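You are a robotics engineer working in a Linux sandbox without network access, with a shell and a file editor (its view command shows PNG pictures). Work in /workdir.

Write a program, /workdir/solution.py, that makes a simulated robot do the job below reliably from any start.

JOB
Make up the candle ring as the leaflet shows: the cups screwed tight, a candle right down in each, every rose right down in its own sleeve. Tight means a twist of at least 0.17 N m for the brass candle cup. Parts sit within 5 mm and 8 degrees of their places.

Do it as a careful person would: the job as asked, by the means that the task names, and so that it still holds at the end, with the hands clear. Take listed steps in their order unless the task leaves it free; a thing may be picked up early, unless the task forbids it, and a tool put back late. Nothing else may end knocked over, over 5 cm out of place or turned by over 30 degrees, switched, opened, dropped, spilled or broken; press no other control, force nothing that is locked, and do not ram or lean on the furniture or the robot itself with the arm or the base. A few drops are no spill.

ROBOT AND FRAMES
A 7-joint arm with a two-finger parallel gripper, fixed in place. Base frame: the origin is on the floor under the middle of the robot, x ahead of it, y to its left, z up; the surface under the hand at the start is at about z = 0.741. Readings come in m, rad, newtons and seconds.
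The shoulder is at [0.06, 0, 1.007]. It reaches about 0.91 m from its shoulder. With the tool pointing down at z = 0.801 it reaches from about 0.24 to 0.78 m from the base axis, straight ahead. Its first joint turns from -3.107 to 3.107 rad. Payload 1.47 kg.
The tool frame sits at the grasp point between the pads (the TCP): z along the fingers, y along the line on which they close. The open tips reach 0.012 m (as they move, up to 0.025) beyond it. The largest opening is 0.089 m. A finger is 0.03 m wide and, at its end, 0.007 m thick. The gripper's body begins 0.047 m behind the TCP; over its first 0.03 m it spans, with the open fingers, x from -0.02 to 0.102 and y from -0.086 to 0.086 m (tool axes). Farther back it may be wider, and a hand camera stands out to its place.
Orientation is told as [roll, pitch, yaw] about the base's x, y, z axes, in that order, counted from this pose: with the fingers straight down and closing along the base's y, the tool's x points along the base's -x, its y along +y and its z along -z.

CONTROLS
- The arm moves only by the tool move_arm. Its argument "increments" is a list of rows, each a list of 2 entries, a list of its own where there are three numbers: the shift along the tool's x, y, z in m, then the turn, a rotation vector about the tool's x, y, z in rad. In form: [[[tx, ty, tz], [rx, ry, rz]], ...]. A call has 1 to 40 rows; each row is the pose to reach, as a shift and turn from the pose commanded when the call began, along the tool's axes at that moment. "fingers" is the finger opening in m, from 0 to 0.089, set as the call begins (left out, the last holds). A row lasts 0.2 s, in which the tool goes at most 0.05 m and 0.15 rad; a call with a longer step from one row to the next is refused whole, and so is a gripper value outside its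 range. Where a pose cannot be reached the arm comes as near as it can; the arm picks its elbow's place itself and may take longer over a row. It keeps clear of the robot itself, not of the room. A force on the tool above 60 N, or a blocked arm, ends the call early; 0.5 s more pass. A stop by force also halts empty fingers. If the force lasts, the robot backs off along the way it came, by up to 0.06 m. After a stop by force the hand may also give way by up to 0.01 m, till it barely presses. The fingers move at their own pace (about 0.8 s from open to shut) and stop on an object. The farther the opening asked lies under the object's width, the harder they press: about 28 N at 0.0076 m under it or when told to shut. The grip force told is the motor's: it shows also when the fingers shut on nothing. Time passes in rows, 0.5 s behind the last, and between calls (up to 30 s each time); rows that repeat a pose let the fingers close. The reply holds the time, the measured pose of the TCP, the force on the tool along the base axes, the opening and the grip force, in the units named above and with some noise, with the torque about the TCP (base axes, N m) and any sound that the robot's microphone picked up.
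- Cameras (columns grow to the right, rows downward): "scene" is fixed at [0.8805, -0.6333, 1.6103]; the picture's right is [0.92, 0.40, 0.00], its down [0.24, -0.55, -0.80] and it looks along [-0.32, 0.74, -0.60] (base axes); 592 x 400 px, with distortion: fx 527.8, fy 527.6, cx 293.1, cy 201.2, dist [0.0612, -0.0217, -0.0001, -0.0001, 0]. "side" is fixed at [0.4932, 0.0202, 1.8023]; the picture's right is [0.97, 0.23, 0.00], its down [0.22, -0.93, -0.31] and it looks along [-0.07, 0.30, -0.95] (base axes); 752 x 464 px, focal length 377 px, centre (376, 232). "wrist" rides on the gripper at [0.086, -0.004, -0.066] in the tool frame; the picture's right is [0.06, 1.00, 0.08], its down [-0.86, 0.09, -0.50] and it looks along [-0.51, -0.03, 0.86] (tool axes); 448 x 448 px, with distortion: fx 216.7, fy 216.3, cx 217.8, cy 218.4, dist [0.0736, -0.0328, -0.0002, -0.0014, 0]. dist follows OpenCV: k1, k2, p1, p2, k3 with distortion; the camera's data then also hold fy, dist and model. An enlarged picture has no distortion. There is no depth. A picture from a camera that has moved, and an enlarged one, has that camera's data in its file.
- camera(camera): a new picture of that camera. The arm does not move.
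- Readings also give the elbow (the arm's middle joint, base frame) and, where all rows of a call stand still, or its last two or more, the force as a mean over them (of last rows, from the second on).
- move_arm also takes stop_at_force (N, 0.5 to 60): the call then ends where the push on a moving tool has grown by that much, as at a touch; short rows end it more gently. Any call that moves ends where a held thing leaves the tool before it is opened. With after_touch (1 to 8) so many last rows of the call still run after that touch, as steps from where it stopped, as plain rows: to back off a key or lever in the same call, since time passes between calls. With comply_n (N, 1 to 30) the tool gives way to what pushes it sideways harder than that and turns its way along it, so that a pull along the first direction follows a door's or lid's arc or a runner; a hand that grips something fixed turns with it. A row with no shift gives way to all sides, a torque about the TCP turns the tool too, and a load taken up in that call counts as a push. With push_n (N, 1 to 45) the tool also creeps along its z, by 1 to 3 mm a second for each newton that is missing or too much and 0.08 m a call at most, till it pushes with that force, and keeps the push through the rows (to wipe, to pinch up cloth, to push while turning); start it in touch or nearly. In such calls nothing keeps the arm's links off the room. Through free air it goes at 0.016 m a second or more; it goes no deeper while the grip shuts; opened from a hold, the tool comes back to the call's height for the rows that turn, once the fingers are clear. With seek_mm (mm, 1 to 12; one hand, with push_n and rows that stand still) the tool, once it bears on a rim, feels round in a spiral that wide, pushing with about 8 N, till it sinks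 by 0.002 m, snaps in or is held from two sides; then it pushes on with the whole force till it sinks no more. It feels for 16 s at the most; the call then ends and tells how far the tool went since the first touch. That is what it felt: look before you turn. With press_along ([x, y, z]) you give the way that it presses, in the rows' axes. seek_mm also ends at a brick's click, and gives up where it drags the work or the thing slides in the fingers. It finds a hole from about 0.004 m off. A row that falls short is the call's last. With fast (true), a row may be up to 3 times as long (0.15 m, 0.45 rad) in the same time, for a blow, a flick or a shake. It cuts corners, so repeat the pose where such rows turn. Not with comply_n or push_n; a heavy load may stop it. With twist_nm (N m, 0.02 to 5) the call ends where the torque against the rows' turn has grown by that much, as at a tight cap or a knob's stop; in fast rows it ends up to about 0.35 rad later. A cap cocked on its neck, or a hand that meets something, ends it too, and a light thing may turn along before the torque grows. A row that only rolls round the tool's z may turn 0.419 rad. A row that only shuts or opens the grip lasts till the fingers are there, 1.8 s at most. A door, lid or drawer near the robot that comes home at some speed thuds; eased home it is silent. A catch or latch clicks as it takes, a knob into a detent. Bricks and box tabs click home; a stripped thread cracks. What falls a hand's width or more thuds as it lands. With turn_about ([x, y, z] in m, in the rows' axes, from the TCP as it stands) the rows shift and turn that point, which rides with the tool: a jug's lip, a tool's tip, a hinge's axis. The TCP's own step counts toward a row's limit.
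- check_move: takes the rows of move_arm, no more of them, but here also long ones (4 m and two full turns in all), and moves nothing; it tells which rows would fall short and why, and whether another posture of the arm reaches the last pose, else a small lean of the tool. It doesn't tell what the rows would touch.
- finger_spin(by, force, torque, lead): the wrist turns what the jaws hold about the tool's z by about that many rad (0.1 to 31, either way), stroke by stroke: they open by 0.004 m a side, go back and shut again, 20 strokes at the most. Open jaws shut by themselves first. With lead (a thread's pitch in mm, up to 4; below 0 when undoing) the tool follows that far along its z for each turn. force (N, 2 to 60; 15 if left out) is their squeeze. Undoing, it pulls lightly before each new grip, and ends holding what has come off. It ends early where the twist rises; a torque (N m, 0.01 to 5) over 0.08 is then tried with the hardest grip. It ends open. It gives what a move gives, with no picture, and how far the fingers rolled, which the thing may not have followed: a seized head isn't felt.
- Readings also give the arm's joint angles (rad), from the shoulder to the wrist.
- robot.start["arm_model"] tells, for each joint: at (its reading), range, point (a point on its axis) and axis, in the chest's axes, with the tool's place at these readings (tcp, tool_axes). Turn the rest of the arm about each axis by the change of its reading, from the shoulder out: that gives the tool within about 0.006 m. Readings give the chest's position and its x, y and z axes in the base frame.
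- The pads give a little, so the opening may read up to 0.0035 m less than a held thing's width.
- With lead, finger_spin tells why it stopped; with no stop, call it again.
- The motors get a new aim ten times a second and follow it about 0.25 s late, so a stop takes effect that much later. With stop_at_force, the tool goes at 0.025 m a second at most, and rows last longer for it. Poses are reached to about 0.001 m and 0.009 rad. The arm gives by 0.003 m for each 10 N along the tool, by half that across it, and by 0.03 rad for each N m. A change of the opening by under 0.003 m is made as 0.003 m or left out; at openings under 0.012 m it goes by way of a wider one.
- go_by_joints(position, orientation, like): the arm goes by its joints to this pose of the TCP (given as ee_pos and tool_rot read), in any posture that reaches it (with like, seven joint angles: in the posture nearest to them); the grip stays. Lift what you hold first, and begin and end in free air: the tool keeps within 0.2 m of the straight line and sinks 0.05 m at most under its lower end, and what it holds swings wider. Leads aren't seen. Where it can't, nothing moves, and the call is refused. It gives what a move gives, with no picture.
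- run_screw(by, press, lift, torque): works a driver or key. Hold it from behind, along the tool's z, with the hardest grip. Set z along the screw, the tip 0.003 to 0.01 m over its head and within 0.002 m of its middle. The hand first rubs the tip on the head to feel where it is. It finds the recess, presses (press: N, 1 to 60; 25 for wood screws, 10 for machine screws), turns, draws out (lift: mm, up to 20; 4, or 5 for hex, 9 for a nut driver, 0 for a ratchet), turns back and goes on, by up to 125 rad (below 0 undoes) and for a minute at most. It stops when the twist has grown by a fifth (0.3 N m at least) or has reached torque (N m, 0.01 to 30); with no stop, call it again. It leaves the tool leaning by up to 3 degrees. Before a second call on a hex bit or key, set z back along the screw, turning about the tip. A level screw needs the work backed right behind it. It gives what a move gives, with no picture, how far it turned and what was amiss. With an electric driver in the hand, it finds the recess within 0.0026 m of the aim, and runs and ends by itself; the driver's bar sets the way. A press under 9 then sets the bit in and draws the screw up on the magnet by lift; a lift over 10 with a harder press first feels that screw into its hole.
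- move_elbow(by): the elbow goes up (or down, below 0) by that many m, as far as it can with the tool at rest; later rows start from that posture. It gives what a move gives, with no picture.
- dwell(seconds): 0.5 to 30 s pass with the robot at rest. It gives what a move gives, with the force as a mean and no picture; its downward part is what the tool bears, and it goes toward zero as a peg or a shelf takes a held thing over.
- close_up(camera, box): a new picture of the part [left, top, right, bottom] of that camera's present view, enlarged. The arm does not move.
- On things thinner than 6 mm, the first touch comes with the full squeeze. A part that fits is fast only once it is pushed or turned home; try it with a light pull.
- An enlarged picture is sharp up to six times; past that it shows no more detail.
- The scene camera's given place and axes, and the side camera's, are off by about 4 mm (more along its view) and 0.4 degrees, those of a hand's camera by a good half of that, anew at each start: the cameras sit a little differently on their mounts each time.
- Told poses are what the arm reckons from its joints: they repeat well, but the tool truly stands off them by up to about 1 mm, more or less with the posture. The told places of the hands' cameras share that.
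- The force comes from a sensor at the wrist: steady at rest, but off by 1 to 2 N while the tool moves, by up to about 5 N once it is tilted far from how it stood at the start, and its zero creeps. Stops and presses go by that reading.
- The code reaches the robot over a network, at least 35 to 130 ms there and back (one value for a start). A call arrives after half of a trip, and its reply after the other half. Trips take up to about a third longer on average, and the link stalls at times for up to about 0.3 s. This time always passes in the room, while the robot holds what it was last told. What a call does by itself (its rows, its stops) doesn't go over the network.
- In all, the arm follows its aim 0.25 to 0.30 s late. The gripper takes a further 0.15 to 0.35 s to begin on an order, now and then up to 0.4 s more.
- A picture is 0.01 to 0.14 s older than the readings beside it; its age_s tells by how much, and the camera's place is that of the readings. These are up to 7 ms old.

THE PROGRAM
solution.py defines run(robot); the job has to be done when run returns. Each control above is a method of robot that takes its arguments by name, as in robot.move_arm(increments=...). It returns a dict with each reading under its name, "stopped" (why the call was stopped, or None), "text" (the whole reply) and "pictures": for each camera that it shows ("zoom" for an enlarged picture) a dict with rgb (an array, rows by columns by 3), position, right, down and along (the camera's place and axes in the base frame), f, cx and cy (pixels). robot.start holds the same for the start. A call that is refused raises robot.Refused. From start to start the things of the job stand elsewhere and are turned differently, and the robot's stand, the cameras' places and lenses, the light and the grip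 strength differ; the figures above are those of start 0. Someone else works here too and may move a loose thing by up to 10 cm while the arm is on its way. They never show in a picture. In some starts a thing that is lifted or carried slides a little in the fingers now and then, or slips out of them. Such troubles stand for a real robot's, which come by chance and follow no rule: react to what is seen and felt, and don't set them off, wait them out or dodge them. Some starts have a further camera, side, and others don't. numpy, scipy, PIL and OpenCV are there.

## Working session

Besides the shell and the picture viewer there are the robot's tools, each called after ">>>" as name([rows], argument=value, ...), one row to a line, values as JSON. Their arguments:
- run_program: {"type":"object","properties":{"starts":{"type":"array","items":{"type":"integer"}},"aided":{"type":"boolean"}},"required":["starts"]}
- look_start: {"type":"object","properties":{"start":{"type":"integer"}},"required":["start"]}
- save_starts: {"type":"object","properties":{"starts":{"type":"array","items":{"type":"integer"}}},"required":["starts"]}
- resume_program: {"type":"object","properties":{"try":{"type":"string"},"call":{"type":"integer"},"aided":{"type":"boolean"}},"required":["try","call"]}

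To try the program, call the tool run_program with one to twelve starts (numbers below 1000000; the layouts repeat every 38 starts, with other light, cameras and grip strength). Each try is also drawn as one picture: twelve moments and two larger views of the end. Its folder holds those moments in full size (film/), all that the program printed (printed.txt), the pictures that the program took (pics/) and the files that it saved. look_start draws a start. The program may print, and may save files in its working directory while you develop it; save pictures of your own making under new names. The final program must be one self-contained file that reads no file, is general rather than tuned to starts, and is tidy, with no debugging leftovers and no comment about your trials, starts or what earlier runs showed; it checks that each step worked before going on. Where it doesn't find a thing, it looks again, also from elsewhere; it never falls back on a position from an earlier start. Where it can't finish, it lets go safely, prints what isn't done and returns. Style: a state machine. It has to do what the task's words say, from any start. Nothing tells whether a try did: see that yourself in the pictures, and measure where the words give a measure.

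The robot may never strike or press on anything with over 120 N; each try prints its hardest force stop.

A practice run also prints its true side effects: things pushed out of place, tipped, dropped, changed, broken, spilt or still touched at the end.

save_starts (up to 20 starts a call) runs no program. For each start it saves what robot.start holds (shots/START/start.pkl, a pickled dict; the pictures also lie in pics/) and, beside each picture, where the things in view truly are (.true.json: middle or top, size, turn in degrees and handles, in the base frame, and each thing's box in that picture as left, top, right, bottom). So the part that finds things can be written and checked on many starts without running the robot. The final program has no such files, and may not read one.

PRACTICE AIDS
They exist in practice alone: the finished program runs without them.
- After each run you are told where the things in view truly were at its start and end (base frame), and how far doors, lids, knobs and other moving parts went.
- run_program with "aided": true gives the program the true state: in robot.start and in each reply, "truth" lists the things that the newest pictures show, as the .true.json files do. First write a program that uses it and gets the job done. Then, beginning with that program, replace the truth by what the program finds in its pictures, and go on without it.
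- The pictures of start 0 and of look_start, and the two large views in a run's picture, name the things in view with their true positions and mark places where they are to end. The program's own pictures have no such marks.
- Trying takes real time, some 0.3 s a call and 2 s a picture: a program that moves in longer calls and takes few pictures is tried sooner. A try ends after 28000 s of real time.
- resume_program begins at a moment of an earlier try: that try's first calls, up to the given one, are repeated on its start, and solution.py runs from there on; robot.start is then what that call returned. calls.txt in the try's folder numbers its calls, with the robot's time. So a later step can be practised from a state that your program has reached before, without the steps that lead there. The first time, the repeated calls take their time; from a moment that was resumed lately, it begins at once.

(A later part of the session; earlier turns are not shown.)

```bash
cd /workdir && cat src/50_parts.py
```

```text
# ---------------------------------------------------------------- the parts

class Part(Body):
    """A part of the kit. Its axis runs from the foot, which goes into the ring, to the top.

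    The tables of each kind are in catalogue size. CENTRE is the station by which the part
    is sighted. MOUTH is the foot's height as it meets its seat, ENTRY how far it then slides
    in and REST its height in the end. GRIPS are rows of station, width and cost, of which
    only the first leaves the foot free. BITES say how far the finger tips go past the station
    and SLANTS how far the fingers may lean from the axis, in degrees, the best first.
    TILTS are the angles from upright at which the part can be left on the table.
    """

    PLAIN, SPAN = 0.5, 0.075
    TILTS = (0, 90)

    def __init__(self, name, ring, palette, centre, axis=UP):
        self.name, self.ring, self.palette = name, ring, palette
        self.tall, self.wide = ring.tall, ring.wide
        super().__init__(centre, axis, self.CYLINDERS, self.RIMS, self.CONES)
        size = np.array([ring.tall, ring.tall, ring.wide])
        self.cylinders, self.rims, self.cones = self.cylinders * size, self.rims * size[1:], self.cones * size[1:]
        self.put(centre, axis)
        self.seated = self.gripped = False

    @property
    def centre(self):
        return self.at(self.CENTRE * self.tall)

    @property
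    def bottom(self):
        """The height of the part's lowest point."""
        return np.min(self.at(self.cylinders[:, :2])[..., 2] - self.cylinders[:, 2:] * norm(self.axis[:2]))

    def colour(self, rgb):
        return self.palette.yellow(rgb)

    def laid(self, spot, axis):
        """The part as it would lie on the table over this spot."""
        return self.posed(spot + UP * (self.ring.table - self.posed(spot, axis).bottom), axis)

    def put(self, centre, axis):
        self.foot, self.axis = centre - unit(axis) * self.CENTRE * self.tall, unit(axis)

    def posed(self, centre, axis):
        other = copy.copy(self)
        other.put(centre, axis)
        return other

    def refine(self, views, doubts, span, axes=np.eye(3), guess=None):
        """Fits the pose to the edges and tells the share of them that was found.

        The doubts are those of a shift along and a turn about the given axes; the fit may
        start from a guess at the part's axis.
        """
        def model(numbers):
            return self.posed(self.centre + axes @ numbers[:3], turn(axes @ numbers[3:]) @ self.axis)

        start = 0.0 if guess is None else np.append(np.zeros(3), turn_vector(swing(self.axis, guess)) @ axes)
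        numbers, share = fit_edges(views, model, doubts, span, start)
        self.put(model(numbers).centre, model(numbers).axis)
        return share

    def search(self, score, spread, flips=(1, 1, -1)):
        """Tries poses ever closer about the best ones so far, and tells the score reached."""
        length = self.cylinders[-1, 1]
        offset = self.CENTRE * self.tall - length / 2
        dice, middles, axes = np.random.default_rng(0), self.at([length / 2]), self.axis[None]
        for shrink in 0.62 ** np.arange(7):
            parents = dice.integers(len(axes), size=800)
            middles = middles[parents] + axes[parents] * dice.normal(0, shrink * length / 6, (800, 1))
            middles += dice.normal(0, 0.003 * shrink ** 0.7, (800, 3))
            axes = axes[parents] + dice.normal(0, spread * shrink ** 1.5 + 0.01, (800, 3))
            axes = unit(axes) * dice.choice(flips, (800, 1))
            scores = score(middles + offset * axes, axes)
            middles, axes = (values[np.argsort(-scores)[:12]] for values in (middles, axes))
        self.put(middles[0] + offset * axes[0], axes[0])
        return scores.max()

    def measure(self, views):
        """Finds the part, whichever way it lies, in views from several sides; tells how well."""
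        best, most = self, 0.0
        for part, share in self.fits(views):
            if share > most:
                best, most = part, share
            if most > 0.85:
                break
        self.put(best.centre, best.axis)
        return most

    def patch(self, view, span):
        """The point beside the centre, at most the span off, where a view shows the part's colour, or None."""
        step, radius = 0.0007, 0.0186 * self.wide
        grid = lattice(self.centre, span + 1.6 * radius, step, *across(unit(self.centre - view.eye)))
        colour = self.colour(view.sample(grid)) * view.shows(grid)
        fill = band_mean(colour, 0, radius / step) - band_mean(colour, 1.3 * radius / step, 1.6 * radius / step)
        fill *= norm(grid - self.centre) < span
        if fill.max() < 0.35:
            return None
        colour *= norm(grid - grid[np.unravel_index(fill.argmax(), fill.shape)]) < 1.35 * radius
        return np.tensordot(colour, grid) / colour.sum()

    def centre_on_colour(self, views):
        """Moves the part to where the views show its colour, and tells which of them do."""
        rays = {view: unit(patch - view.eye) for view in views if (patch := self.patch(view, 0.015)) is not None}
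        while len(rays) > 1:
            centre, misses = crossing([view.eye for view in rays], list(rays.values()))
            if misses.max() < 0.005:
                self.put(centre, self.axis)
                return list(rays)
            del rays[list(rays)[misses.argmax()]]
        return []

    def spot(self, view):
        """The point near the centre at which a view shows the part, or None."""
        seen = copy.copy(self)
        return seen.centre if seen.refine([view], [0.004, 0.004, 0.001] + [0.01] * 3, 0.01) > self.PLAIN else None

    def shows_in(self, view):
        """Whether a view shows the part where it is thought to be."""
        spot = self.spot(view)
        return spot is not None and norm(np.cross(spot - self.centre, unit(spot - view.eye))) < 0.005

    def measure_in_hand(self, view, tool):
        """Finds how the part sits between the fingers, which leave it little play across them."""
        return self.refine([view], [0.0015, 0.001, 0.002, 0.04, 0.04, 0.04], 0.01, tool)


class Stud(Part):
    """The ring's threaded pin on its collar."""

    CYLINDERS = [(0.0, 0.005, 0.0085), (0.006, 0.015, 0.0029)]
    RIMS = [(0.005, 0.0085), (0.006, 0.0073)]
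    CONES = [(0.006, 0.0029, 0.014, 0.0029)]
    CENTRE, REST = 0.006, 0.0484


class Cup(Part):
    CYLINDERS = [(0.0, 0.0135, 0.0128), (0.0135, 0.0165, 0.0214), (0.0165, 0.037, 0.0132)]
    RIMS = [(0.0, 0.003), (0.0, 0.013), (0.0165, 0.0216), (0.037, 0.0136), (0.037, 0.0102)]
    CONES = []
    CENTRE, MOUTH, ENTRY, REST = 0.02, 0.0643, 0.0065, 0.0555
    GRIPS = [(0.029, 0.0263, 0.0), (0.036, 0.0263, 0.5), (0.002, 0.0256, 1.0), (0.015, 0.0428, 1.5)]
    BITES = (0.008, 0.005, 0.002)
    SLANTS, SLANT_COST = (0, 10, -10, 20, -20, 30, 40), 0.15
    PLAIN = 0.65
    TILTS = (0, 58, 108)

    def shape_scores(self, view, centres, axes):
        """How well the cup's silhouette covers the brass in a view, for each of these poses."""
        plane = np.array(across(unit(self.centre - view.eye)))
        grid, flat = lattice(self.centre, 0.032, 0.002, *plane), [1, 1j] @ plane
        brass = ((self.colour(view.sample(grid)) - 0.4) * view.shows(grid)).ravel()
        shadows = (axes @ flat)[:, None]
        points = ((grid @ flat).ravel() - (centres @ flat)[:, None]) * np.exp(-1j * np.angle(shadows))
        inside = False
        for start, end, radius in self.cylinders:
            middle = (start + end) / 2 - self.CENTRE * self.tall
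            beyond = (np.abs(points.real - middle * abs(shadows)) - (end - start) / 2 * abs(shadows)).clip(0)
            inside = inside | (beyond ** 2 < (radius ** 2 - points.imag ** 2) * (1.001 - abs(shadows) ** 2))
        return inside @ brass

    def fits(self, views):
        """Yields fitted poses with their shares: upright, then tumbled either way round."""
        cup = self.posed(self.centre, UP)
        yield cup, cup.refine(views, [0.01] * 3 + [0.02] * 3, 0.012)
        for spread in (3.0, 0.2) if self.centre_on_colour(views) else ():
            cup = self.posed(self.centre, -cup.axis)
            cup.search(lambda *poses: sum(self.shape_scores(view, *poses) for view in views), spread, [1])
            yield cup, [cup.refine(views, [0.004] * 3 + [0.2] * 3, span) for span in (0.003, 0.001)][-1]


class Candle(Part):
    CYLINDERS = [(0.0, 0.05, 0.0095), (0.05, 0.103, 0.0086), (0.103, 0.117, 0.003)]
    RIMS = [(0.001, 0.00987)]
    CONES = [(0.0, 0.00987, 0.024, 0.00987), (0.024, 0.00987, 0.06, 0.00936),
             (0.06, 0.00936, 0.103, 0.0086), (0.103, 0.0086, 0.117, 0.0029)]
    CENTRE, MOUTH, ENTRY, REST = 0.07, 0.0925, 0.022, 0.0705
    GRIPS = [(0.08, 0.0185, 0.0), (0.055, 0.019, 0.5)]
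    BITES = (0.016, 0.006, 0.003)
    SLANTS, SLANT_COST = (0, 10, -10, 20, -20, 30, 40, 50), 0.03
    SPAN = 0.09
    PROFILE = ([(station, 0.0098 - 0.011 * station, 0.0, 1.0) for station in np.linspace(0.005, 0.1, 10)]
               + [(0.0, 0.004, -9.0, 1.0), (0.108, 0.0066, 0.4, 1.0), (0.113, 0.0045, 0.4, 1.0),
                  (-0.018, 0.0098, 0.0, -1.5), (0.13, 0.0086, 0.0, -1.5)])  # station, radius, slope, weight

    def image(self, view):
        return super().image(view) * np.float32(self.palette.neutral(view.rgb))[..., None]

    def hides(self, points, eye):
        """A candle that stands by itself has its foot in a hole."""
        buried = (points - self.foot) @ self.axis < self.ENTRY * self.tall
        return super().hides(points, eye) | (buried & (self.axis[2] > 0.95 and not self.gripped))

    def edge_scores(self, images, centres, axes):
        """How well smooth wax with an edge on either side shows, for each of these poses."""
        stations, radii, slopes, weights = np.array(self.PROFILE).T[..., None]
        arms = axes[:, None] * (stations - self.CENTRE) * self.tall
        total, count, spine = 0.0, np.ones(arms.shape[:2]), centres[:, None] + arms
        for view, image in images.items():
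            side, edges = unit(np.cross(axes, centres - view.eye))[:, None], []
            for way in (side, -side):
                rim, out = spine + way * radii * self.wide, 0.0022 * unit(way + slopes * axes[:, None])
                inner, outer = view.sample(rim - out, image), view.sample(rim + out, image)
                mottle = norm(inner - view.sample(rim - out - arms / 8, image))
                contrast = norm((inner - outer)[..., :3]) ** 2
                edges.append(contrast / (contrast + mottle ** 2 + 0.0016) * inner[..., 3] * ramp(mottle, 0.4, 0.1))
            shown = view.shows(spine)
            total, count = total + np.sqrt(edges[0] * edges[1]) * shown, count + shown
        sunk = self.ring.table + radii[0] * self.wide - spine[:, :10, 2].min(1)
        return (total / count) @ weights[:, 0] / weights.clip(0).sum() - ramp(sunk, 0.003, 0.02)

    def wax_images(self, views):
        """For each view that takes the candle in: its smoothed colours, and how waxen they are."""
        images = {}
        for view in views:
            if view.shows(lattice(self.centre, 0.01, 0.01)).all():
                rgb = cv2.GaussianBlur(np.float32(view.rgb), (0, 0), 0.0008 * view.focal / view.depth(self.centre))
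                images[view] = np.dstack([np.log(rgb + 10), np.float32(self.palette.wax(rgb))])
        return images

    def score_in(self, views):
        return max(0.0, self.edge_scores(self.wax_images(views), self.centre[None], self.axis[None])[0])

    def seek_in(self, views, spread):
        """Moves the candle to the nearby pose that the views show best, and tells its score."""
        images = self.wax_images(views)
        return self.search(lambda *poses: self.edge_scores(images, *poses), spread)

    def fits(self, views):
        """Yields fitted poses with their shares: as expected, then sought afresh, which asks for more."""
        rough = copy.copy(self)
        if self.axis[2] == 1:
            candle = copy.copy(self)
            yield candle, candle.refine(views, [0.005, 0.005, 0.001] + [0.02] * 3, 0.008)
        if rough.seek_in(views, 0.15) > 0.35 and rough.refine(views, [0.003] * 3 + [0.05] * 3, 0.002) > 0.4:
            half = self.cylinders[-1, 1] / 2
            for axis, slide in itertools.product((rough.axis, -rough.axis), (0, 4, -4, 8, -8, 12, -12)):
                candle = self.posed(rough.at(half) + axis * (self.CENTRE * self.tall - half + slide / 1000), axis)
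                yield candle, candle.refine(views, [0.003] * 3 + [0.05] * 3, 0.002) - 0.22

    def measure_in_hand(self, view, tool):
        """The soft edges of wax tell too little about the foot's distance, so that stays as it was."""
        away = norm(self.foot - view.eye)
        share = super().measure_in_hand(view, tool)
        self.foot = view.eye + away * unit(self.foot - view.eye)
        return share


class Rose(Part):
    """Its head is too ragged for an outline and is sighted by colour."""

    CYLINDERS = [(0.0, 0.035, 0.00256), (0.037, 0.065, 0.0186)]
    RIMS = []
    CONES = [(0.002, 0.00256, 0.027, 0.00256)]
    CENTRE, MOUTH, ENTRY, REST = 0.052, 0.072, 0.0235, 0.0485
    GRIPS = [(0.0505, 0.0372, 0.0), (0.015, 0.005, 2.0), (0.006, 0.005, 2.5)]
    BITES = (0.012, 0.009, 0.005)
    SLANTS, SLANT_COST = (30, 35, 40, 45, 50, 55, 20, 10), 0.05
    TILTS = (88, 70, 50)

    def colour(self, rgb):
        return getattr(self.palette, self.name.split()[0])(rgb)

    def image(self, view):
        return np.dstack([super().image(view), np.float32(0.4 * self.palette.green(view.rgb))])

    def outline(self, eye):
        points, tangents = super().outline(eye)
        radius, toward = self.cylinders[0, 2], unit(eye - self.foot)
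        side = unit(np.cross(self.axis, toward))
        spokes = heading(np.linspace(0.5, np.pi - 0.5, 7))[:, :2] @ [side, np.cross(side, toward)]
        return np.vstack([points, self.at(radius) + radius * spokes]), np.vstack([tangents, np.cross(toward, spokes)])

    def stem_scores(self, views, axes):
        """How well a green stem shows in the views, for each of these axes through the head."""
        points = self.centre - axes[:, None] * np.linspace(0.024, 0.05, 9)[:, None] * self.tall
        scores = []
        for view in views:
            toward = unit(self.centre - view.eye)
            green = cv2.GaussianBlur(np.float32(self.palette.green(view.rgb)), (0, 0),
                                     0.001 * view.focal / view.depth(self.centre))
            aside = 0.0055 * self.wide * unit(np.cross(axes, toward))[:, None]
            ridge = view.sample(points, green) - sum(view.sample(points + k * aside, green) for k in (-1, 1)) / 2
            plain = view.shows(points) & (norm(np.cross(points - self.centre, toward)) > 0.022 * self.wide)
            scores.append(((ridge - 0.15) * plain).mean(1))
        return np.mean(scores, 0)

    def measure(self, views):
        views = self.centre_on_colour(views)
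        if not views:
            return 0.0
        lifts = self.centre - self.ring.seat(Ring.SLEEVES, self.REST + self.CENTRE)
        if np.any((norm(lifts[:, :2]) < 0.008) & (lifts[:, 2] > -0.005)):
            self.put(self.centre, UP)
            return 1.0
        axes = all_ways(6000)
        feet = self.centre[2] - axes[:, 2] * self.CENTRE * self.tall - self.ring.table
        unsupported = ramp(-feet, 0.003, 0.008) + ramp(feet, 0.003, 0.008) * ramp(axes[:, 2], 0.5, 0.8)
        scores = self.stem_scores(views, axes) - 0.06 * unsupported
        if scores.max() < 0.04:
            return 0.0
        self.put(self.centre, axes[scores.argmax()])
        return self.refine(views, [0.0015] * 3 + [0.1] * 3, 0.003)

    def spot(self, view):
        core = lattice(self.centre, 0.009 * self.wide, 0.001, *across(unit(self.centre - view.eye)))
        other_colour = (1 - self.colour(view.sample(core))) * view.shows(core)
        stem = self.stem_scores([view], self.axis[None])[0]
        if stem < -0.02 and abs(self.axis[2]) < 0.9:
            return None
        return self.centre if other_colour.mean() < 0.15 + np.clip(stem, 0.0, 0.4) else self.patch(view, 0.01)

    def measure_in_hand(self, view, tool):
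        axes = turn(np.outer(np.linspace(-0.4, 0.4, 41), np.cross(self.axis, tool[:, 1]))) @ self.axis
        guess = axes[np.argmax(self.stem_scores([view], axes) - norm(axes - self.axis) ** 2)]
        return self.refine([view], [0.001, 0.001, 0.001, 0.05, 0.02, 0.05], 0.012, tool, guess)

    def beside(self, view, mouth):
        """Whether the lowered stem passes behind a sleeve (1) or before it (-1), by what it covers of the flange."""
        spots = mouth + 0.0058 * self.wide * heading(bearing(mouth - view.eye) + round_about(4))
        far, left, near, right = view.sample(spots[None])[0, :, 2] + 5
        if near < 0.4 * min(left, right):
            return -1
        return int(far > 0.75 * max(left, near, right))


def vote(views, points, images):
    """The mean that the views' images have where they show these tables of points."""
    total, count = 0.0, 0.5
    for view, image in zip(views, images):
        shown = np.all([view.shows(table) for table in points], 0)
        total = total + shown * np.min([view.sample(table, image) for table in points], 0)
        count = count + shown
    return np.float32(total / count)


class Overview:
    """What a sweep of pictures shows on the table."""

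    STEP = 0.003

    def __init__(self, views, ring, palette):
        self.views, self.ring, self.palette = views, ring, palette
        self.grid = lattice(at_height(ring.centre, ring.table), 0.66, self.STEP)

    def images(self, colour):
        return [colour(cv2.GaussianBlur(np.float32(view.rgb), (0, 0), 0.7)) for view in self.views]

    def ring_motion(self, seated):
        """The shift and turn that bring the ring's seats to where they, or the parts in them, show."""
        ring = self.ring
        shifts, angles = lattice(0.0, 0.15, 0.002), np.arange(-50, 51) * DEG
        scores = np.zeros((len(angles), *shifts.shape[:2]))
        for seat in np.append(Ring.SLEEVES, Ring.STUDS):
            point, colour, radius = ring.seat(seat), self.palette.pale, 0.008
            if seat in Ring.STUDS:
                point, colour = ring.seat(seat, Stud.REST + Stud.CENTRE), self.palette.yellow
            for part in seated:
                if not isinstance(part, Candle) and norm((part.centre - point)[:2]) < 0.01:
                    point, colour, radius = part.centre, part.colour, 0.018
            votes = vote(self.views, [self.grid + (point[2] - self.grid[..., 2:]) * UP], self.images(colour))
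            votes = band_mean(votes ** 2, 0, radius * ring.wide / self.STEP)
            for score, angle in zip(scores, angles):
                cells = (shifts + ring.centre + turn(UP * angle) @ (point - ring.centre) - self.grid[0, 0]) / self.STEP
                score += cv2.remap(votes, np.float32(cells[..., :2]), None, cv2.INTER_LINEAR).clip(0) ** 0.5 / 9
        if scores.max() < 0.3:
            return None
        best, row, column = np.unravel_index(scores.argmax(), scores.shape)
        return shifts[row, column], angles[best]

    def bare_spots(self, corners):
        """Places with nothing on the table round about, within the outline of these points."""
        bare = vote(self.views, [self.grid], self.images(self.palette.bare))
        spots = self.grid[::8, ::8][band_mean(bare > 0.5, 0, 0.045 / self.STEP)[::8, ::8] > 0.9]
        return spots[Delaunay(corners[:, :2]).find_simplex(spots[:, :2]) >= 0]

    def blocks(self):
        """The broad and the narrow wooden block that the kit comes with, or None for each."""
        ring, found = self.ring, []
        height = 0.0285 * ring.tall
        wood = vote(self.views, [self.grid + height * UP, self.grid], self.images(self.palette.wood))
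        wood = ramp(wood, 0.1, 0.5) * (ring.plate().distance(self.grid) > 0.001)
        for half in np.array([[0.104, 0.067], [0.104, 0.027]]) * ring.wide:
            best, most = None, 0.6
            for angle in np.arange(0, 180, 1.5) * DEG:
                gaps = Block(np.zeros(3), [*half, height], angle).distance(lattice(0.0, 0.17, self.STEP))
                inside, about = gaps < 0, (gaps > 0) & (gaps < 0.012)
                score = cv2.filter2D(wood, -1, inside / inside.sum() - about / about.sum())
                if score.max() > most:
                    centre = self.grid[np.unravel_index(score.argmax(), score.shape)]
                    best, most = Block(centre, [*half, height], angle), score.max()
            if best is not None:
                wood *= best.distance(self.grid) > 0.003
            found.append(best)
        return found

    def candles_in(self, block):
        """The candles that hide the block's holes."""
        ring = self.ring
        holes = block.centre + np.outer([-0.0705, 0.0, 0.0705], block.axes[:, 0]) * ring.wide
        woods = [self.palette.wood(self.colours(lattice(hole + 0.036 * ring.tall * UP, 0.004, 0.002))) for hole in holes]
        return [Candle("candle", ring, self.palette, hole + UP * (0.01 + Candle.CENTRE) * ring.tall)
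                for hole, wood in zip(holes, woods) if wood.mean() < 0.4]

    def bars(self, view):
        """How much each pixel of a view looks like the middle of a candle."""
        rgb = np.float32(view.rgb)
        logs, best = np.log(rgb + 10), 0.0
        pixels = np.dstack(np.meshgrid(*map(np.arange, rgb.shape[1::-1])))
        radii = 0.0098 * self.ring.wide * view.focal / view.depth(view.on_level(pixels, self.ring.table + 0.04))
        for angle in round_about(24)[:12]:
            offsets = lattice(0.0, 8, 1) @ turn(UP * angle)
            kernel = offsets[..., 0] * np.exp(-offsets ** 2 @ [0.6, 0.03, 0.0])
            slopes = np.tanh(norm(cv2.filter2D(logs, -1, kernel / np.abs(kernel).sum())) / 0.07) * view.unmasked
            aside = radii[..., None] * heading(angle)[:2]
            best = np.maximum(best, np.minimum(view.read(pixels + aside, slopes), view.read(pixels - aside, slopes)) - 0.5 * slopes)
        return best * cv2.erode(self.palette.wax(rgb), disc(2))

    def stray_candles(self, earlier):
        """What may be candles, however they stand or lie, scored by how much better than in earlier views."""
        images, heights = [self.bars(view) for view in self.views], np.arange(0.01, 0.16, 0.01)
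        votes = np.array([vote(self.views, [self.grid + UP * height], images) for height in heights])
        tops, scores = np.sort(votes, 0)[-3:].mean(0), {}
        for row, column in peaks(tops - band_mean(tops, 5, 12), 8, 0.05, 40):
            seed = self.grid[row, column] + UP * heights[votes[:, row, column].argmax()]
            candle = Candle("candle", self.ring, self.palette, seed)
            scores[candle] = candle.seek_in(self.views, 3.0) - candle.score_in(earlier)
        return scores

    def colours(self, points):
        """The colours that the views show at a table of points."""
        return np.vstack([view.sample(points)[view.shows(points)] for view in self.views])

    def blobs(self, colour):
        """The middles of things of this colour that are about as large as a cup or a rose."""
        images, radius = self.images(colour), 0.016 * self.ring.wide / (2 * self.STEP)
        levels = [self.grid[::2, ::2] + UP * height for height in np.arange(0.012, 0.125, 0.007)]
        votes = ndimage.gaussian_filter1d([vote(self.views, [level], images) for level in levels], 1.0, axis=0)
        cores = np.array([band_mean(layer ** 2, 0, radius) for layer in votes])
        scores = cores - np.array([band_mean(layer ** 2, 1.6 * radius, 2.2 * radius) for layer in votes])
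        return [levels[cores[:, row, column].argmax()][row, column]
                for row, column in peaks(scores.max(0), 1.7 * radius, 0.17, 8)]
```

```bash
cd /workdir && cat src/90_job.py
```

```text
# ---------------------------------------------------------------- the job

class Step:
    """One part of a name that belongs at one seat of the ring."""

    def __init__(self, name, angle):
        self.name, self.angle = name, angle
        self.part, self.tight = None, False

    @property
    def done(self):
        return self.part is not None and (self.tight or self.name != "cup")

    def __str__(self):
        return f"the {self.name} at {self.angle / DEG:.0f} degrees from the bow"


class Job:
    """The state machine. Each state does one thing, checks it and returns the next state."""

    TIGHT = 0.17  # N m, as the task asks
    TIGHTEN_TO = 0.29
    PATIENCE = 8  # setbacks in a row; three times as many in all

    def __init__(self, robot):
        self.room = Room(robot.start["ee_pos"][2] - 0.12)
        self.arm = Arm(robot, self.room)
        self.scout, self.planner = Scout(self.arm), Planner(self.arm)
        self.steps, self.step = [], None
        self.stances, self.stance, self.parking = [], None, None
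        self.setbacks = self.all_setbacks = self.offers = 0
        self.idle_twist = 0.0

    @property
    def ring(self):
        return self.room.ring

    @property
    def held(self):
        return self.arm.load.held(self.arm.place, self.arm.tool)

    @property
    def mouth(self):
        """Where the held part's foot meets its seat."""
        return self.ring.seat(self.step.angle, self.held.MOUTH)

    @property
    def entry(self):
        """How far the held part should slide into its seat."""
        return self.held.ENTRY * self.ring.tall

    @property
    def sunk(self):
        """How far the held part is into its seat."""
        return self.mouth[2] - self.held.foot[2]

    @property
    def spent(self):
        return self.setbacks >= self.PATIENCE or self.all_setbacks >= 3 * self.PATIENCE

    def run(self):
        state = self.find_ring
        while state is not None:
            state = self.enter(state)

    def enter(self, state):
        try:
            return state()
        except (Trouble, *SENSELESS) as trouble:
            print(f"{state.__name__}: {trouble}")
            self.setbacks += 1
            self.all_setbacks += 1
            if state == self.give_up:
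                return self.finish
            return self.recover if self.setbacks < self.PATIENCE + 4 else self.give_up

    # -- states: looking and planning

    def find_ring(self):
        self.scout.search_ring()
        self.scout.measure_ring()
        return self.survey

    def survey(self):
        self.scout.survey()
        return self.find_parts if self.steps else self.read_leaflet

    def read_leaflet(self):
        order, roses = self.scout.read_leaflet()
        for name in order:
            angles = Ring.SLEEVES[np.array(roses) == name] if name in roses else Ring.STUDS
            self.steps += [Step(name, angle) for angle in angles]
        print("   steps", order, roses)
        return self.find_parts

    def find_parts(self):
        """Finds the loose parts. One that has dropped into a right seat stays there."""
        self.scout.find_parts([step.name for step in self.steps if step.part is None])
        for step, part in itertools.product(self.steps, self.room.parts):
            if step.part is None and part.name == step.name and norm(part.foot - self.seated(part, step).foot) < 0.005:
                step.part, part.seated = part, True
        return self.choose

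    def choose(self):
        """Takes up the leaflet's next step, and picks the part and the grip for it."""
        self.step = next((step for step in self.steps if not step.done), None)
        self.stance = self.parking = None
        if self.step is None:
            return self.review
        if self.spent:
            return self.give_up
        if self.step.part is not None:
            return self.reach_cup
        loose = [part for part in self.room.parts if part.name == self.step.name and not part.seated]
        if not loose:
            raise Trouble(f"no loose {self.step.name} was found")
        loose = [part for part in loose if self.ring.distance(part.centre) < 0.025 < part.bottom - self.ring.table] or loose
        plans = [self.planner.for_both(self.planner.holds(part), part, self.seated(part)) for part in loose]
        if any(plans):
            self.stances = min(filter(None, plans), key=lambda stances: stances[0].cost)
            return self.pick
        for self.stances, self.parking in filter(None, map(self.planner.detour, loose)):
            self.setbacks += 1
            return self.pick
        for self.stances in filter(None, map(self.planner.shoves, loose)):
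            self.setbacks += 1
            return self.nudge
        self.room.parts = [part for part in self.room.parts if part not in loose]
        raise Trouble(f"no {self.step.name} can be gripped as it lies")

    def review(self):
        """Looks the finished ring over; a part that is not in its seat is done again."""
        ring = self.ring
        self.arm.withdraw()
        self.arm.fingers(WIDE_OPEN)
        views = self.scout.close_views(ring.centre + 0.04 * UP, 1.5 * ring.radius, 0.36)
        for step in self.steps:
            part = step.part
            if step.name != "cup" and not any(part.shows_in(view) for view in views):
                print("   review doubts", step)
                seen = self.scout.inspect([copy.copy(part)])
                if seen is None or norm(seen.centre - part.centre) > 0.008:
                    self.room.parts.remove(part)
                    step.part = None
        if not all(step.done for step in self.steps):
            raise Trouble("not every part is seen in its seat")
        return self.finish

    # -- states: moving a part

    def pick(self):
        arm = self.arm
        hold = self.hover(self.stances).hold
        part, arm.last_held = hold.part, hold.part.centre
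        try:
            if not part.shows_in(arm.picture(part.centre, 0.06)):
                raise Trouble(f"the {part.name} is no longer where it was")
            self.descend()
            self.grip(hold)
        finally:
            self.room.parts.remove(part)
        hold.note(part, arm.place, arm.tool)
        hold.centre[1] = 0.0
        arm.load, part.gripped, self.offers = hold, True, 0
        self.room.spots.append(part.centre)
        if arm.feel(arm.place + HOVER * UP, force=12):
            raise Trouble(f"the {part.name} does not come up freely")
        return self.carry if self.parking is None else self.lay_down

    def carry(self):
        self.offers += 1
        self.hover(self.planner.stances([self.arm.load], self.seated(self.held)))
        return self.line_up

    def line_up(self):
        """Sights the seat from two places, and brings the part's foot just over it."""
        arm, seat, radius = self.arm, self.ring.seat(self.step.angle), 0.09 * self.ring.wide
        self.look_at_hold()
        self.set_foot(self.mouth + 0.045 * UP)
        place, tool = arm.place, arm.tool
        shifts = np.array([(0.045, 0.01), (-0.045, 0.01), (0.03, 0.04), (-0.03, 0.04), (0.0, 0.02)])
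        arm.go_to_best(place + shifts @ [tool[:, 1], UP], [tool] * len(shifts), -50 * np.abs(shifts[:, 0]), 0.005)
        views = [arm.picture(seat, radius)]
        arm.line(place, step=0.015)
        if not self.scout.follow_ring(views + [arm.picture(seat, radius)], self.step.angle):
            raise Trouble("the ring is no longer where it was")
        self.set_foot(self.mouth + 0.015 * UP)
        return self.insert

    def insert(self):
        """Lowers the foot into the seat. If it lands on the rim, the height of the touch tells
        how far it was misjudged along the line of sight."""
        sight = self.look_at_hold()
        if not self.dip(sight):
            self.rejudge(np.clip(self.sunk * sight[2] / (sight[2] ** 2 + 0.06), -0.007, 0.007) * sight)
            if not self.dip(sight):
                before = self.held.foot
                self.arm.press(4, seek_mm=5)
                print("   seek", ((self.held.foot - before) * 1000).round(1), "sight", sight.round(2), "sunk", round(self.sunk * 1000, 1))
        return self.press_home

    def press_home(self):
        name, entry = self.step.name, self.entry
        for force in (10, 20):
            if entry / 2 < self.sunk < entry - 0.003:
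                self.arm.press(force, comply_n=2)
                print("   pressed", force, round(self.sunk * 1000, 1))
        if abs(self.sunk - entry) > 0.0025 + entry / 7:
            raise Trouble(f"the {name} went {self.sunk * 1000:.0f} mm down, not {entry * 1000:.0f} mm")
        return self.let_go

    def let_go(self):
        """Leaves the part in its seat and sees that it stays there."""
        part = self.seated(self.held)
        self.room.move_ring((self.held.foot - part.foot) * [0.5, 0.5, 0.0])
        part = self.seated(part)
        part.seated, part.gripped = True, False
        self.release()
        self.room.parts.append(part)
        if not part.shows_in(self.look_at_ring()):
            self.room.parts.remove(part)
            raise Trouble(f"the {part.name} did not stay in its seat")
        self.step.part, self.setbacks = part, 0
        return self.choose

    def nudge(self):
        """Pushes a part that no grip can get at into the open."""
        arm, stance = self.arm, self.hover(self.stances)
        part = stance.hold.part
        self.room.parts.remove(part)
        self.planner.shunned.append(stance)
        self.descend()
        goal = at_height(part.centre, arm.place[2])
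        arm.feel(goal + 0.015 * unit(goal - arm.place), force=6, step=0.003)
        arm.line(arm.place + HOVER * UP, step=0.01)
        return self.survey

    def put_aside(self):
        """Finds a place on the table for a part that cannot be seated as it is held."""
        for self.parking in self.planner.parkings(self.held):
            if self.planner.stances([self.arm.load], self.parking):
                return self.lay_down
        raise Trouble(f"there is no place to put the {self.held.name} down")

    def lay_down(self):
        arm = self.arm
        stance = self.hover(self.planner.stances([arm.load], self.parking))
        arm.feel(stance.place + 0.012 * UP, stance.tool, force=3)
        if not arm.feel(stance.place - 0.012 * UP, force=3, step=0.0015):
            raise Trouble(f"the {self.held.name} did not meet the table")
        self.release()
        arm.withdraw()
        return self.survey

    # -- states: screwing a cup

    def reach_cup(self):
        """Sets the open fingers squarely about a cup that sits on its pin."""
        cup = self.step.part
        holds = [hold for hold in self.planner.holds(cup) if hold.slant == 0]
        stance = self.hover(self.planner.stances(holds, cup))
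        before = cup.centre
        if not cup.shows_in(self.look_at_ring()):
            self.room.parts.remove(cup)
            self.step.part = None
            raise Trouble("the cup is no longer on its pin")
        thread = (cup.MOUTH - cup.ENTRY - cup.REST) * cup.tall
        self.stance = stance._replace(place=stance.place + cup.centre - before + thread * UP)
        self.descend()
        self.idle_twist = self.arm.twist(4)
        return self.screw

    def screw(self):
        """Turns the cup down its thread, stroke by stroke, until the twist rises."""
        arm, turned = self.arm, 0.0
        while turned < 45:
            self.wind_back()
            arc = arm.free_roll(1, self.stance.opening, [self.step.part])
            if arm.roll(arc, push_n=3, twist_nm=0.1):
                print("   turned", round(turned, 1), "+ of", round(arc, 1))
                return self.tighten
            turned += max(arc, 0.5)
        raise Trouble("the cup does not get tight")

    def tighten(self):
        """Turns on in small steps until two readings in a row show the twist wanted."""
        arm, twists = self.arm, [0.0]
        while len(twists) < 120 and min(twists[-2:]) < self.TIGHTEN_TO:
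            if arm.free_roll(1, arm.opening, [self.step.part]) == 0:
                self.wind_back()
            arm.roll(0.013 * (twists[-1] < self.TIGHTEN_TO))
            twists.append(arm.torque[2] - self.idle_twist)
        print("   twists", *np.int32(np.round(np.array(twists[1:]) * 100)), "idle", self.idle_twist)
        if np.minimum(twists[1:], twists[:-1]).max() < 1.25 * self.TIGHT:
            raise Trouble("the cup does not get tight")
        self.step.tight, self.setbacks = True, 0
        self.room.move_ring((arm.place - self.step.part.centre) * [1, 1, 0])
        self.release()
        self.look_at_ring()
        return self.choose

    # -- states: setbacks and the end

    def recover(self):
        """Gets the hand clear, then tries another way or takes a fresh look."""
        arm = self.arm
        if self.stance is not None:
            self.planner.shunned.append(self.stance)
            if arm.load is None:
                arm.fingers(self.stance.opening)
            self.stance = None
        arm.withdraw()
        if arm.load is not None:
            return self.put_aside if self.spent or self.offers >= 2 or self.parking is not None else self.carry
        if self.spent:
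            return self.give_up
        return self.survey if self.steps else self.find_ring

    def give_up(self):
        """Sets down whatever is still held, and lifts the hand clear."""
        arm = self.arm
        if arm.load is not None:
            arm.load = None
            arm.feel(at_height(arm.place, self.room.floor), force=3)
            arm.fingers(arm.opening + 0.012)
        arm.feel(arm.place + 2 * HOVER * UP, force=8, step=0.01)
        return self.finish

    def finish(self):
        left = [str(step) for step in self.steps if not step.done] if self.steps else ["the whole job"]
        print("Not done: " + "; ".join(left) if left else "The candle ring is made up.")
        return None

    # -- helpers

    def seated(self, part, step=None):
        """The part as it would stand right down in a step's seat."""
        return part.posed(self.ring.seat((step or self.step).angle, part.REST + part.CENTRE), UP)

    def hover(self, stances):
        """Goes to just above the first of these stances that the arm can get to."""
        arm, unlike = self.arm, []
        for stance in stances:
            if len(unlike) < 6 and all(norm(turn_vector(stance.tool @ other.tool.T)) > 0.2 for other in unlike):
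                unlike.append(stance)
        for height, self.stance in itertools.product((HOVER, 2 * HOVER), unlike):
            if arm.load is None:
                arm.fingers(self.stance.opening)
            if arm.travel(self.stance.place + height * UP, self.stance.tool):
                if height > HOVER and arm.feel(self.stance.place + HOVER * UP):
                    break
                return self.stance
        self.planner.shunned += unlike
        raise Trouble("the hand finds no way there")

    def descend(self):
        arm, stance = self.arm, self.stance
        if arm.feel(stance.place, stance.tool) and norm(arm.place - stance.place) > 0.003:
            raise Trouble(f"the hand met something on its way down to the {stance.hold.part.name}")
        arm.settle(stance.place)

    def grip(self, hold):
        self.arm.fingers(0.0)
        if abs(self.arm.opening - hold.width) > 0.001 + 0.2 * hold.width:
            raise Trouble(f"the fingers did not shut on the {hold.part.name}")

    def release(self):
        arm = self.arm
        arm.load = None
        arm.fingers(max(self.stance.opening, arm.opening + 0.008))
        arm.line(arm.place + HOVER * UP, step=0.01)

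    def wind_back(self):
        """Takes a new grip on the cup with the wrist turned back as far as it is free to."""
        arm, stance = self.arm, self.stance
        arm.fingers(stance.opening)
        arm.line(at_height(arm.place, stance.place[2]), attitude(bearing(arm.tool[:, 0])))
        arm.roll(-arm.free_roll(-1, stance.opening, [self.step.part]), 0.4)
        self.grip(stance.hold)

    def look_at_hold(self):
        """Sees how the part sits in the fingers, and tells the line of sight to its foot.

        If it seems to have slid, that is checked against another background.
        """
        arm = self.arm
        for _ in range(4):
            view = arm.picture(self.held.at(0.025), 0.05)
            part = self.held
            share = part.measure_in_hand(view, arm.tool)
            change = norm(part.foot - self.held.foot)
            if change > 0.002 or share < 0.8:
                print("   hold", round(share, 2), ((part.foot - self.held.foot) @ arm.tool * 1000).round(1), (part.axis @ arm.tool).round(2), arm.opening)
            if share > part.PLAIN:
                arm.load.note(part, arm.place, arm.tool)
                if change < 0.002:
                    return unit(part.foot - view.eye)
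            arm.line(arm.place + 0.012 * UP)
        raise Trouble(f"the {part.name} is not seen as it should sit in the fingers")

    def look_at_ring(self):
        view = self.arm.picture(self.ring.seat(self.step.angle, 0.085), 0.09 * self.ring.wide)
        self.scout.follow_ring([view], self.step.angle)
        return view

    def set_foot(self, point):
        """Holds the part upright with its foot at this point."""
        arm = self.arm
        tool = swing(self.held.axis, UP) @ arm.tool
        if arm.feel(point - arm.load.held(np.zeros(3), tool).foot, tool, force=6):
            raise Trouble(f"the {self.held.name} met something on its way to the seat")

    def rejudge(self, shift):
        """Takes the held part to be this far from where it was thought to be."""
        self.arm.load.centre += shift @ self.arm.tool

    def lower_to(self, depth):
        return self.arm.feel(self.arm.place + (self.sunk - depth) * UP, force=3, step=0.0015)

    def yields_to_push(self):
        before = self.sunk
        self.arm.press(4)
        return self.sunk > before + 0.001

    def look_at_stem(self, sight):
        """Makes sure that a stem, which is part way down, is in its sleeve and not beside it."""
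        side = self.held.beside(self.arm.picture(self.mouth, 0.025), self.mouth)
        if side:
            self.arm.line(self.arm.place + 0.03 * UP, step=0.01)
            self.rejudge(side * 0.008 * sight / norm(sight[:2]))
            raise Trouble(f"the {self.held.name} passed beside its sleeve")

    def dip(self, sight):
        """Lowers the foot onto the seat, pushes lightly, and tells whether it went in."""
        arm, entry = self.arm, self.entry
        if self.sunk > -0.006:
            arm.line(arm.place + (self.sunk + 0.006) * UP)
        self.set_foot(self.mouth + 0.006 * UP)
        arm.settle(arm.place + self.mouth - self.held.foot)
        if self.lower_to(entry / 3):
            if not self.yields_to_push():
                print("   dip sunk %.1f -> %.1f of %.1f" % (self.sunk * 1000, self.sunk * 1000, entry * 1000), "off", ((self.held.foot - self.mouth)[:2] * 1000).round(1))
                return False
            arm.line(arm.place + max(self.sunk - entry / 3, 0.0) * UP)
        if isinstance(self.held, Rose) and self.sunk > entry / 4:
            self.look_at_stem(sight)
        for _ in range(3):
            if not self.lower_to(entry + 0.008):
                raise Trouble(f"the {self.held.name} did not meet its seat")
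            first = self.sunk
            if not self.yields_to_push() or self.sunk > entry - 0.001:
                break
        print("   dip sunk %.1f -> %.1f of %.1f" % (first * 1000, self.sunk * 1000, entry * 1000), "off", ((self.held.foot - self.mouth)[:2] * 1000).round(1))
        return self.sunk > entry / 2


def run(robot):
    Job(robot).run()
```

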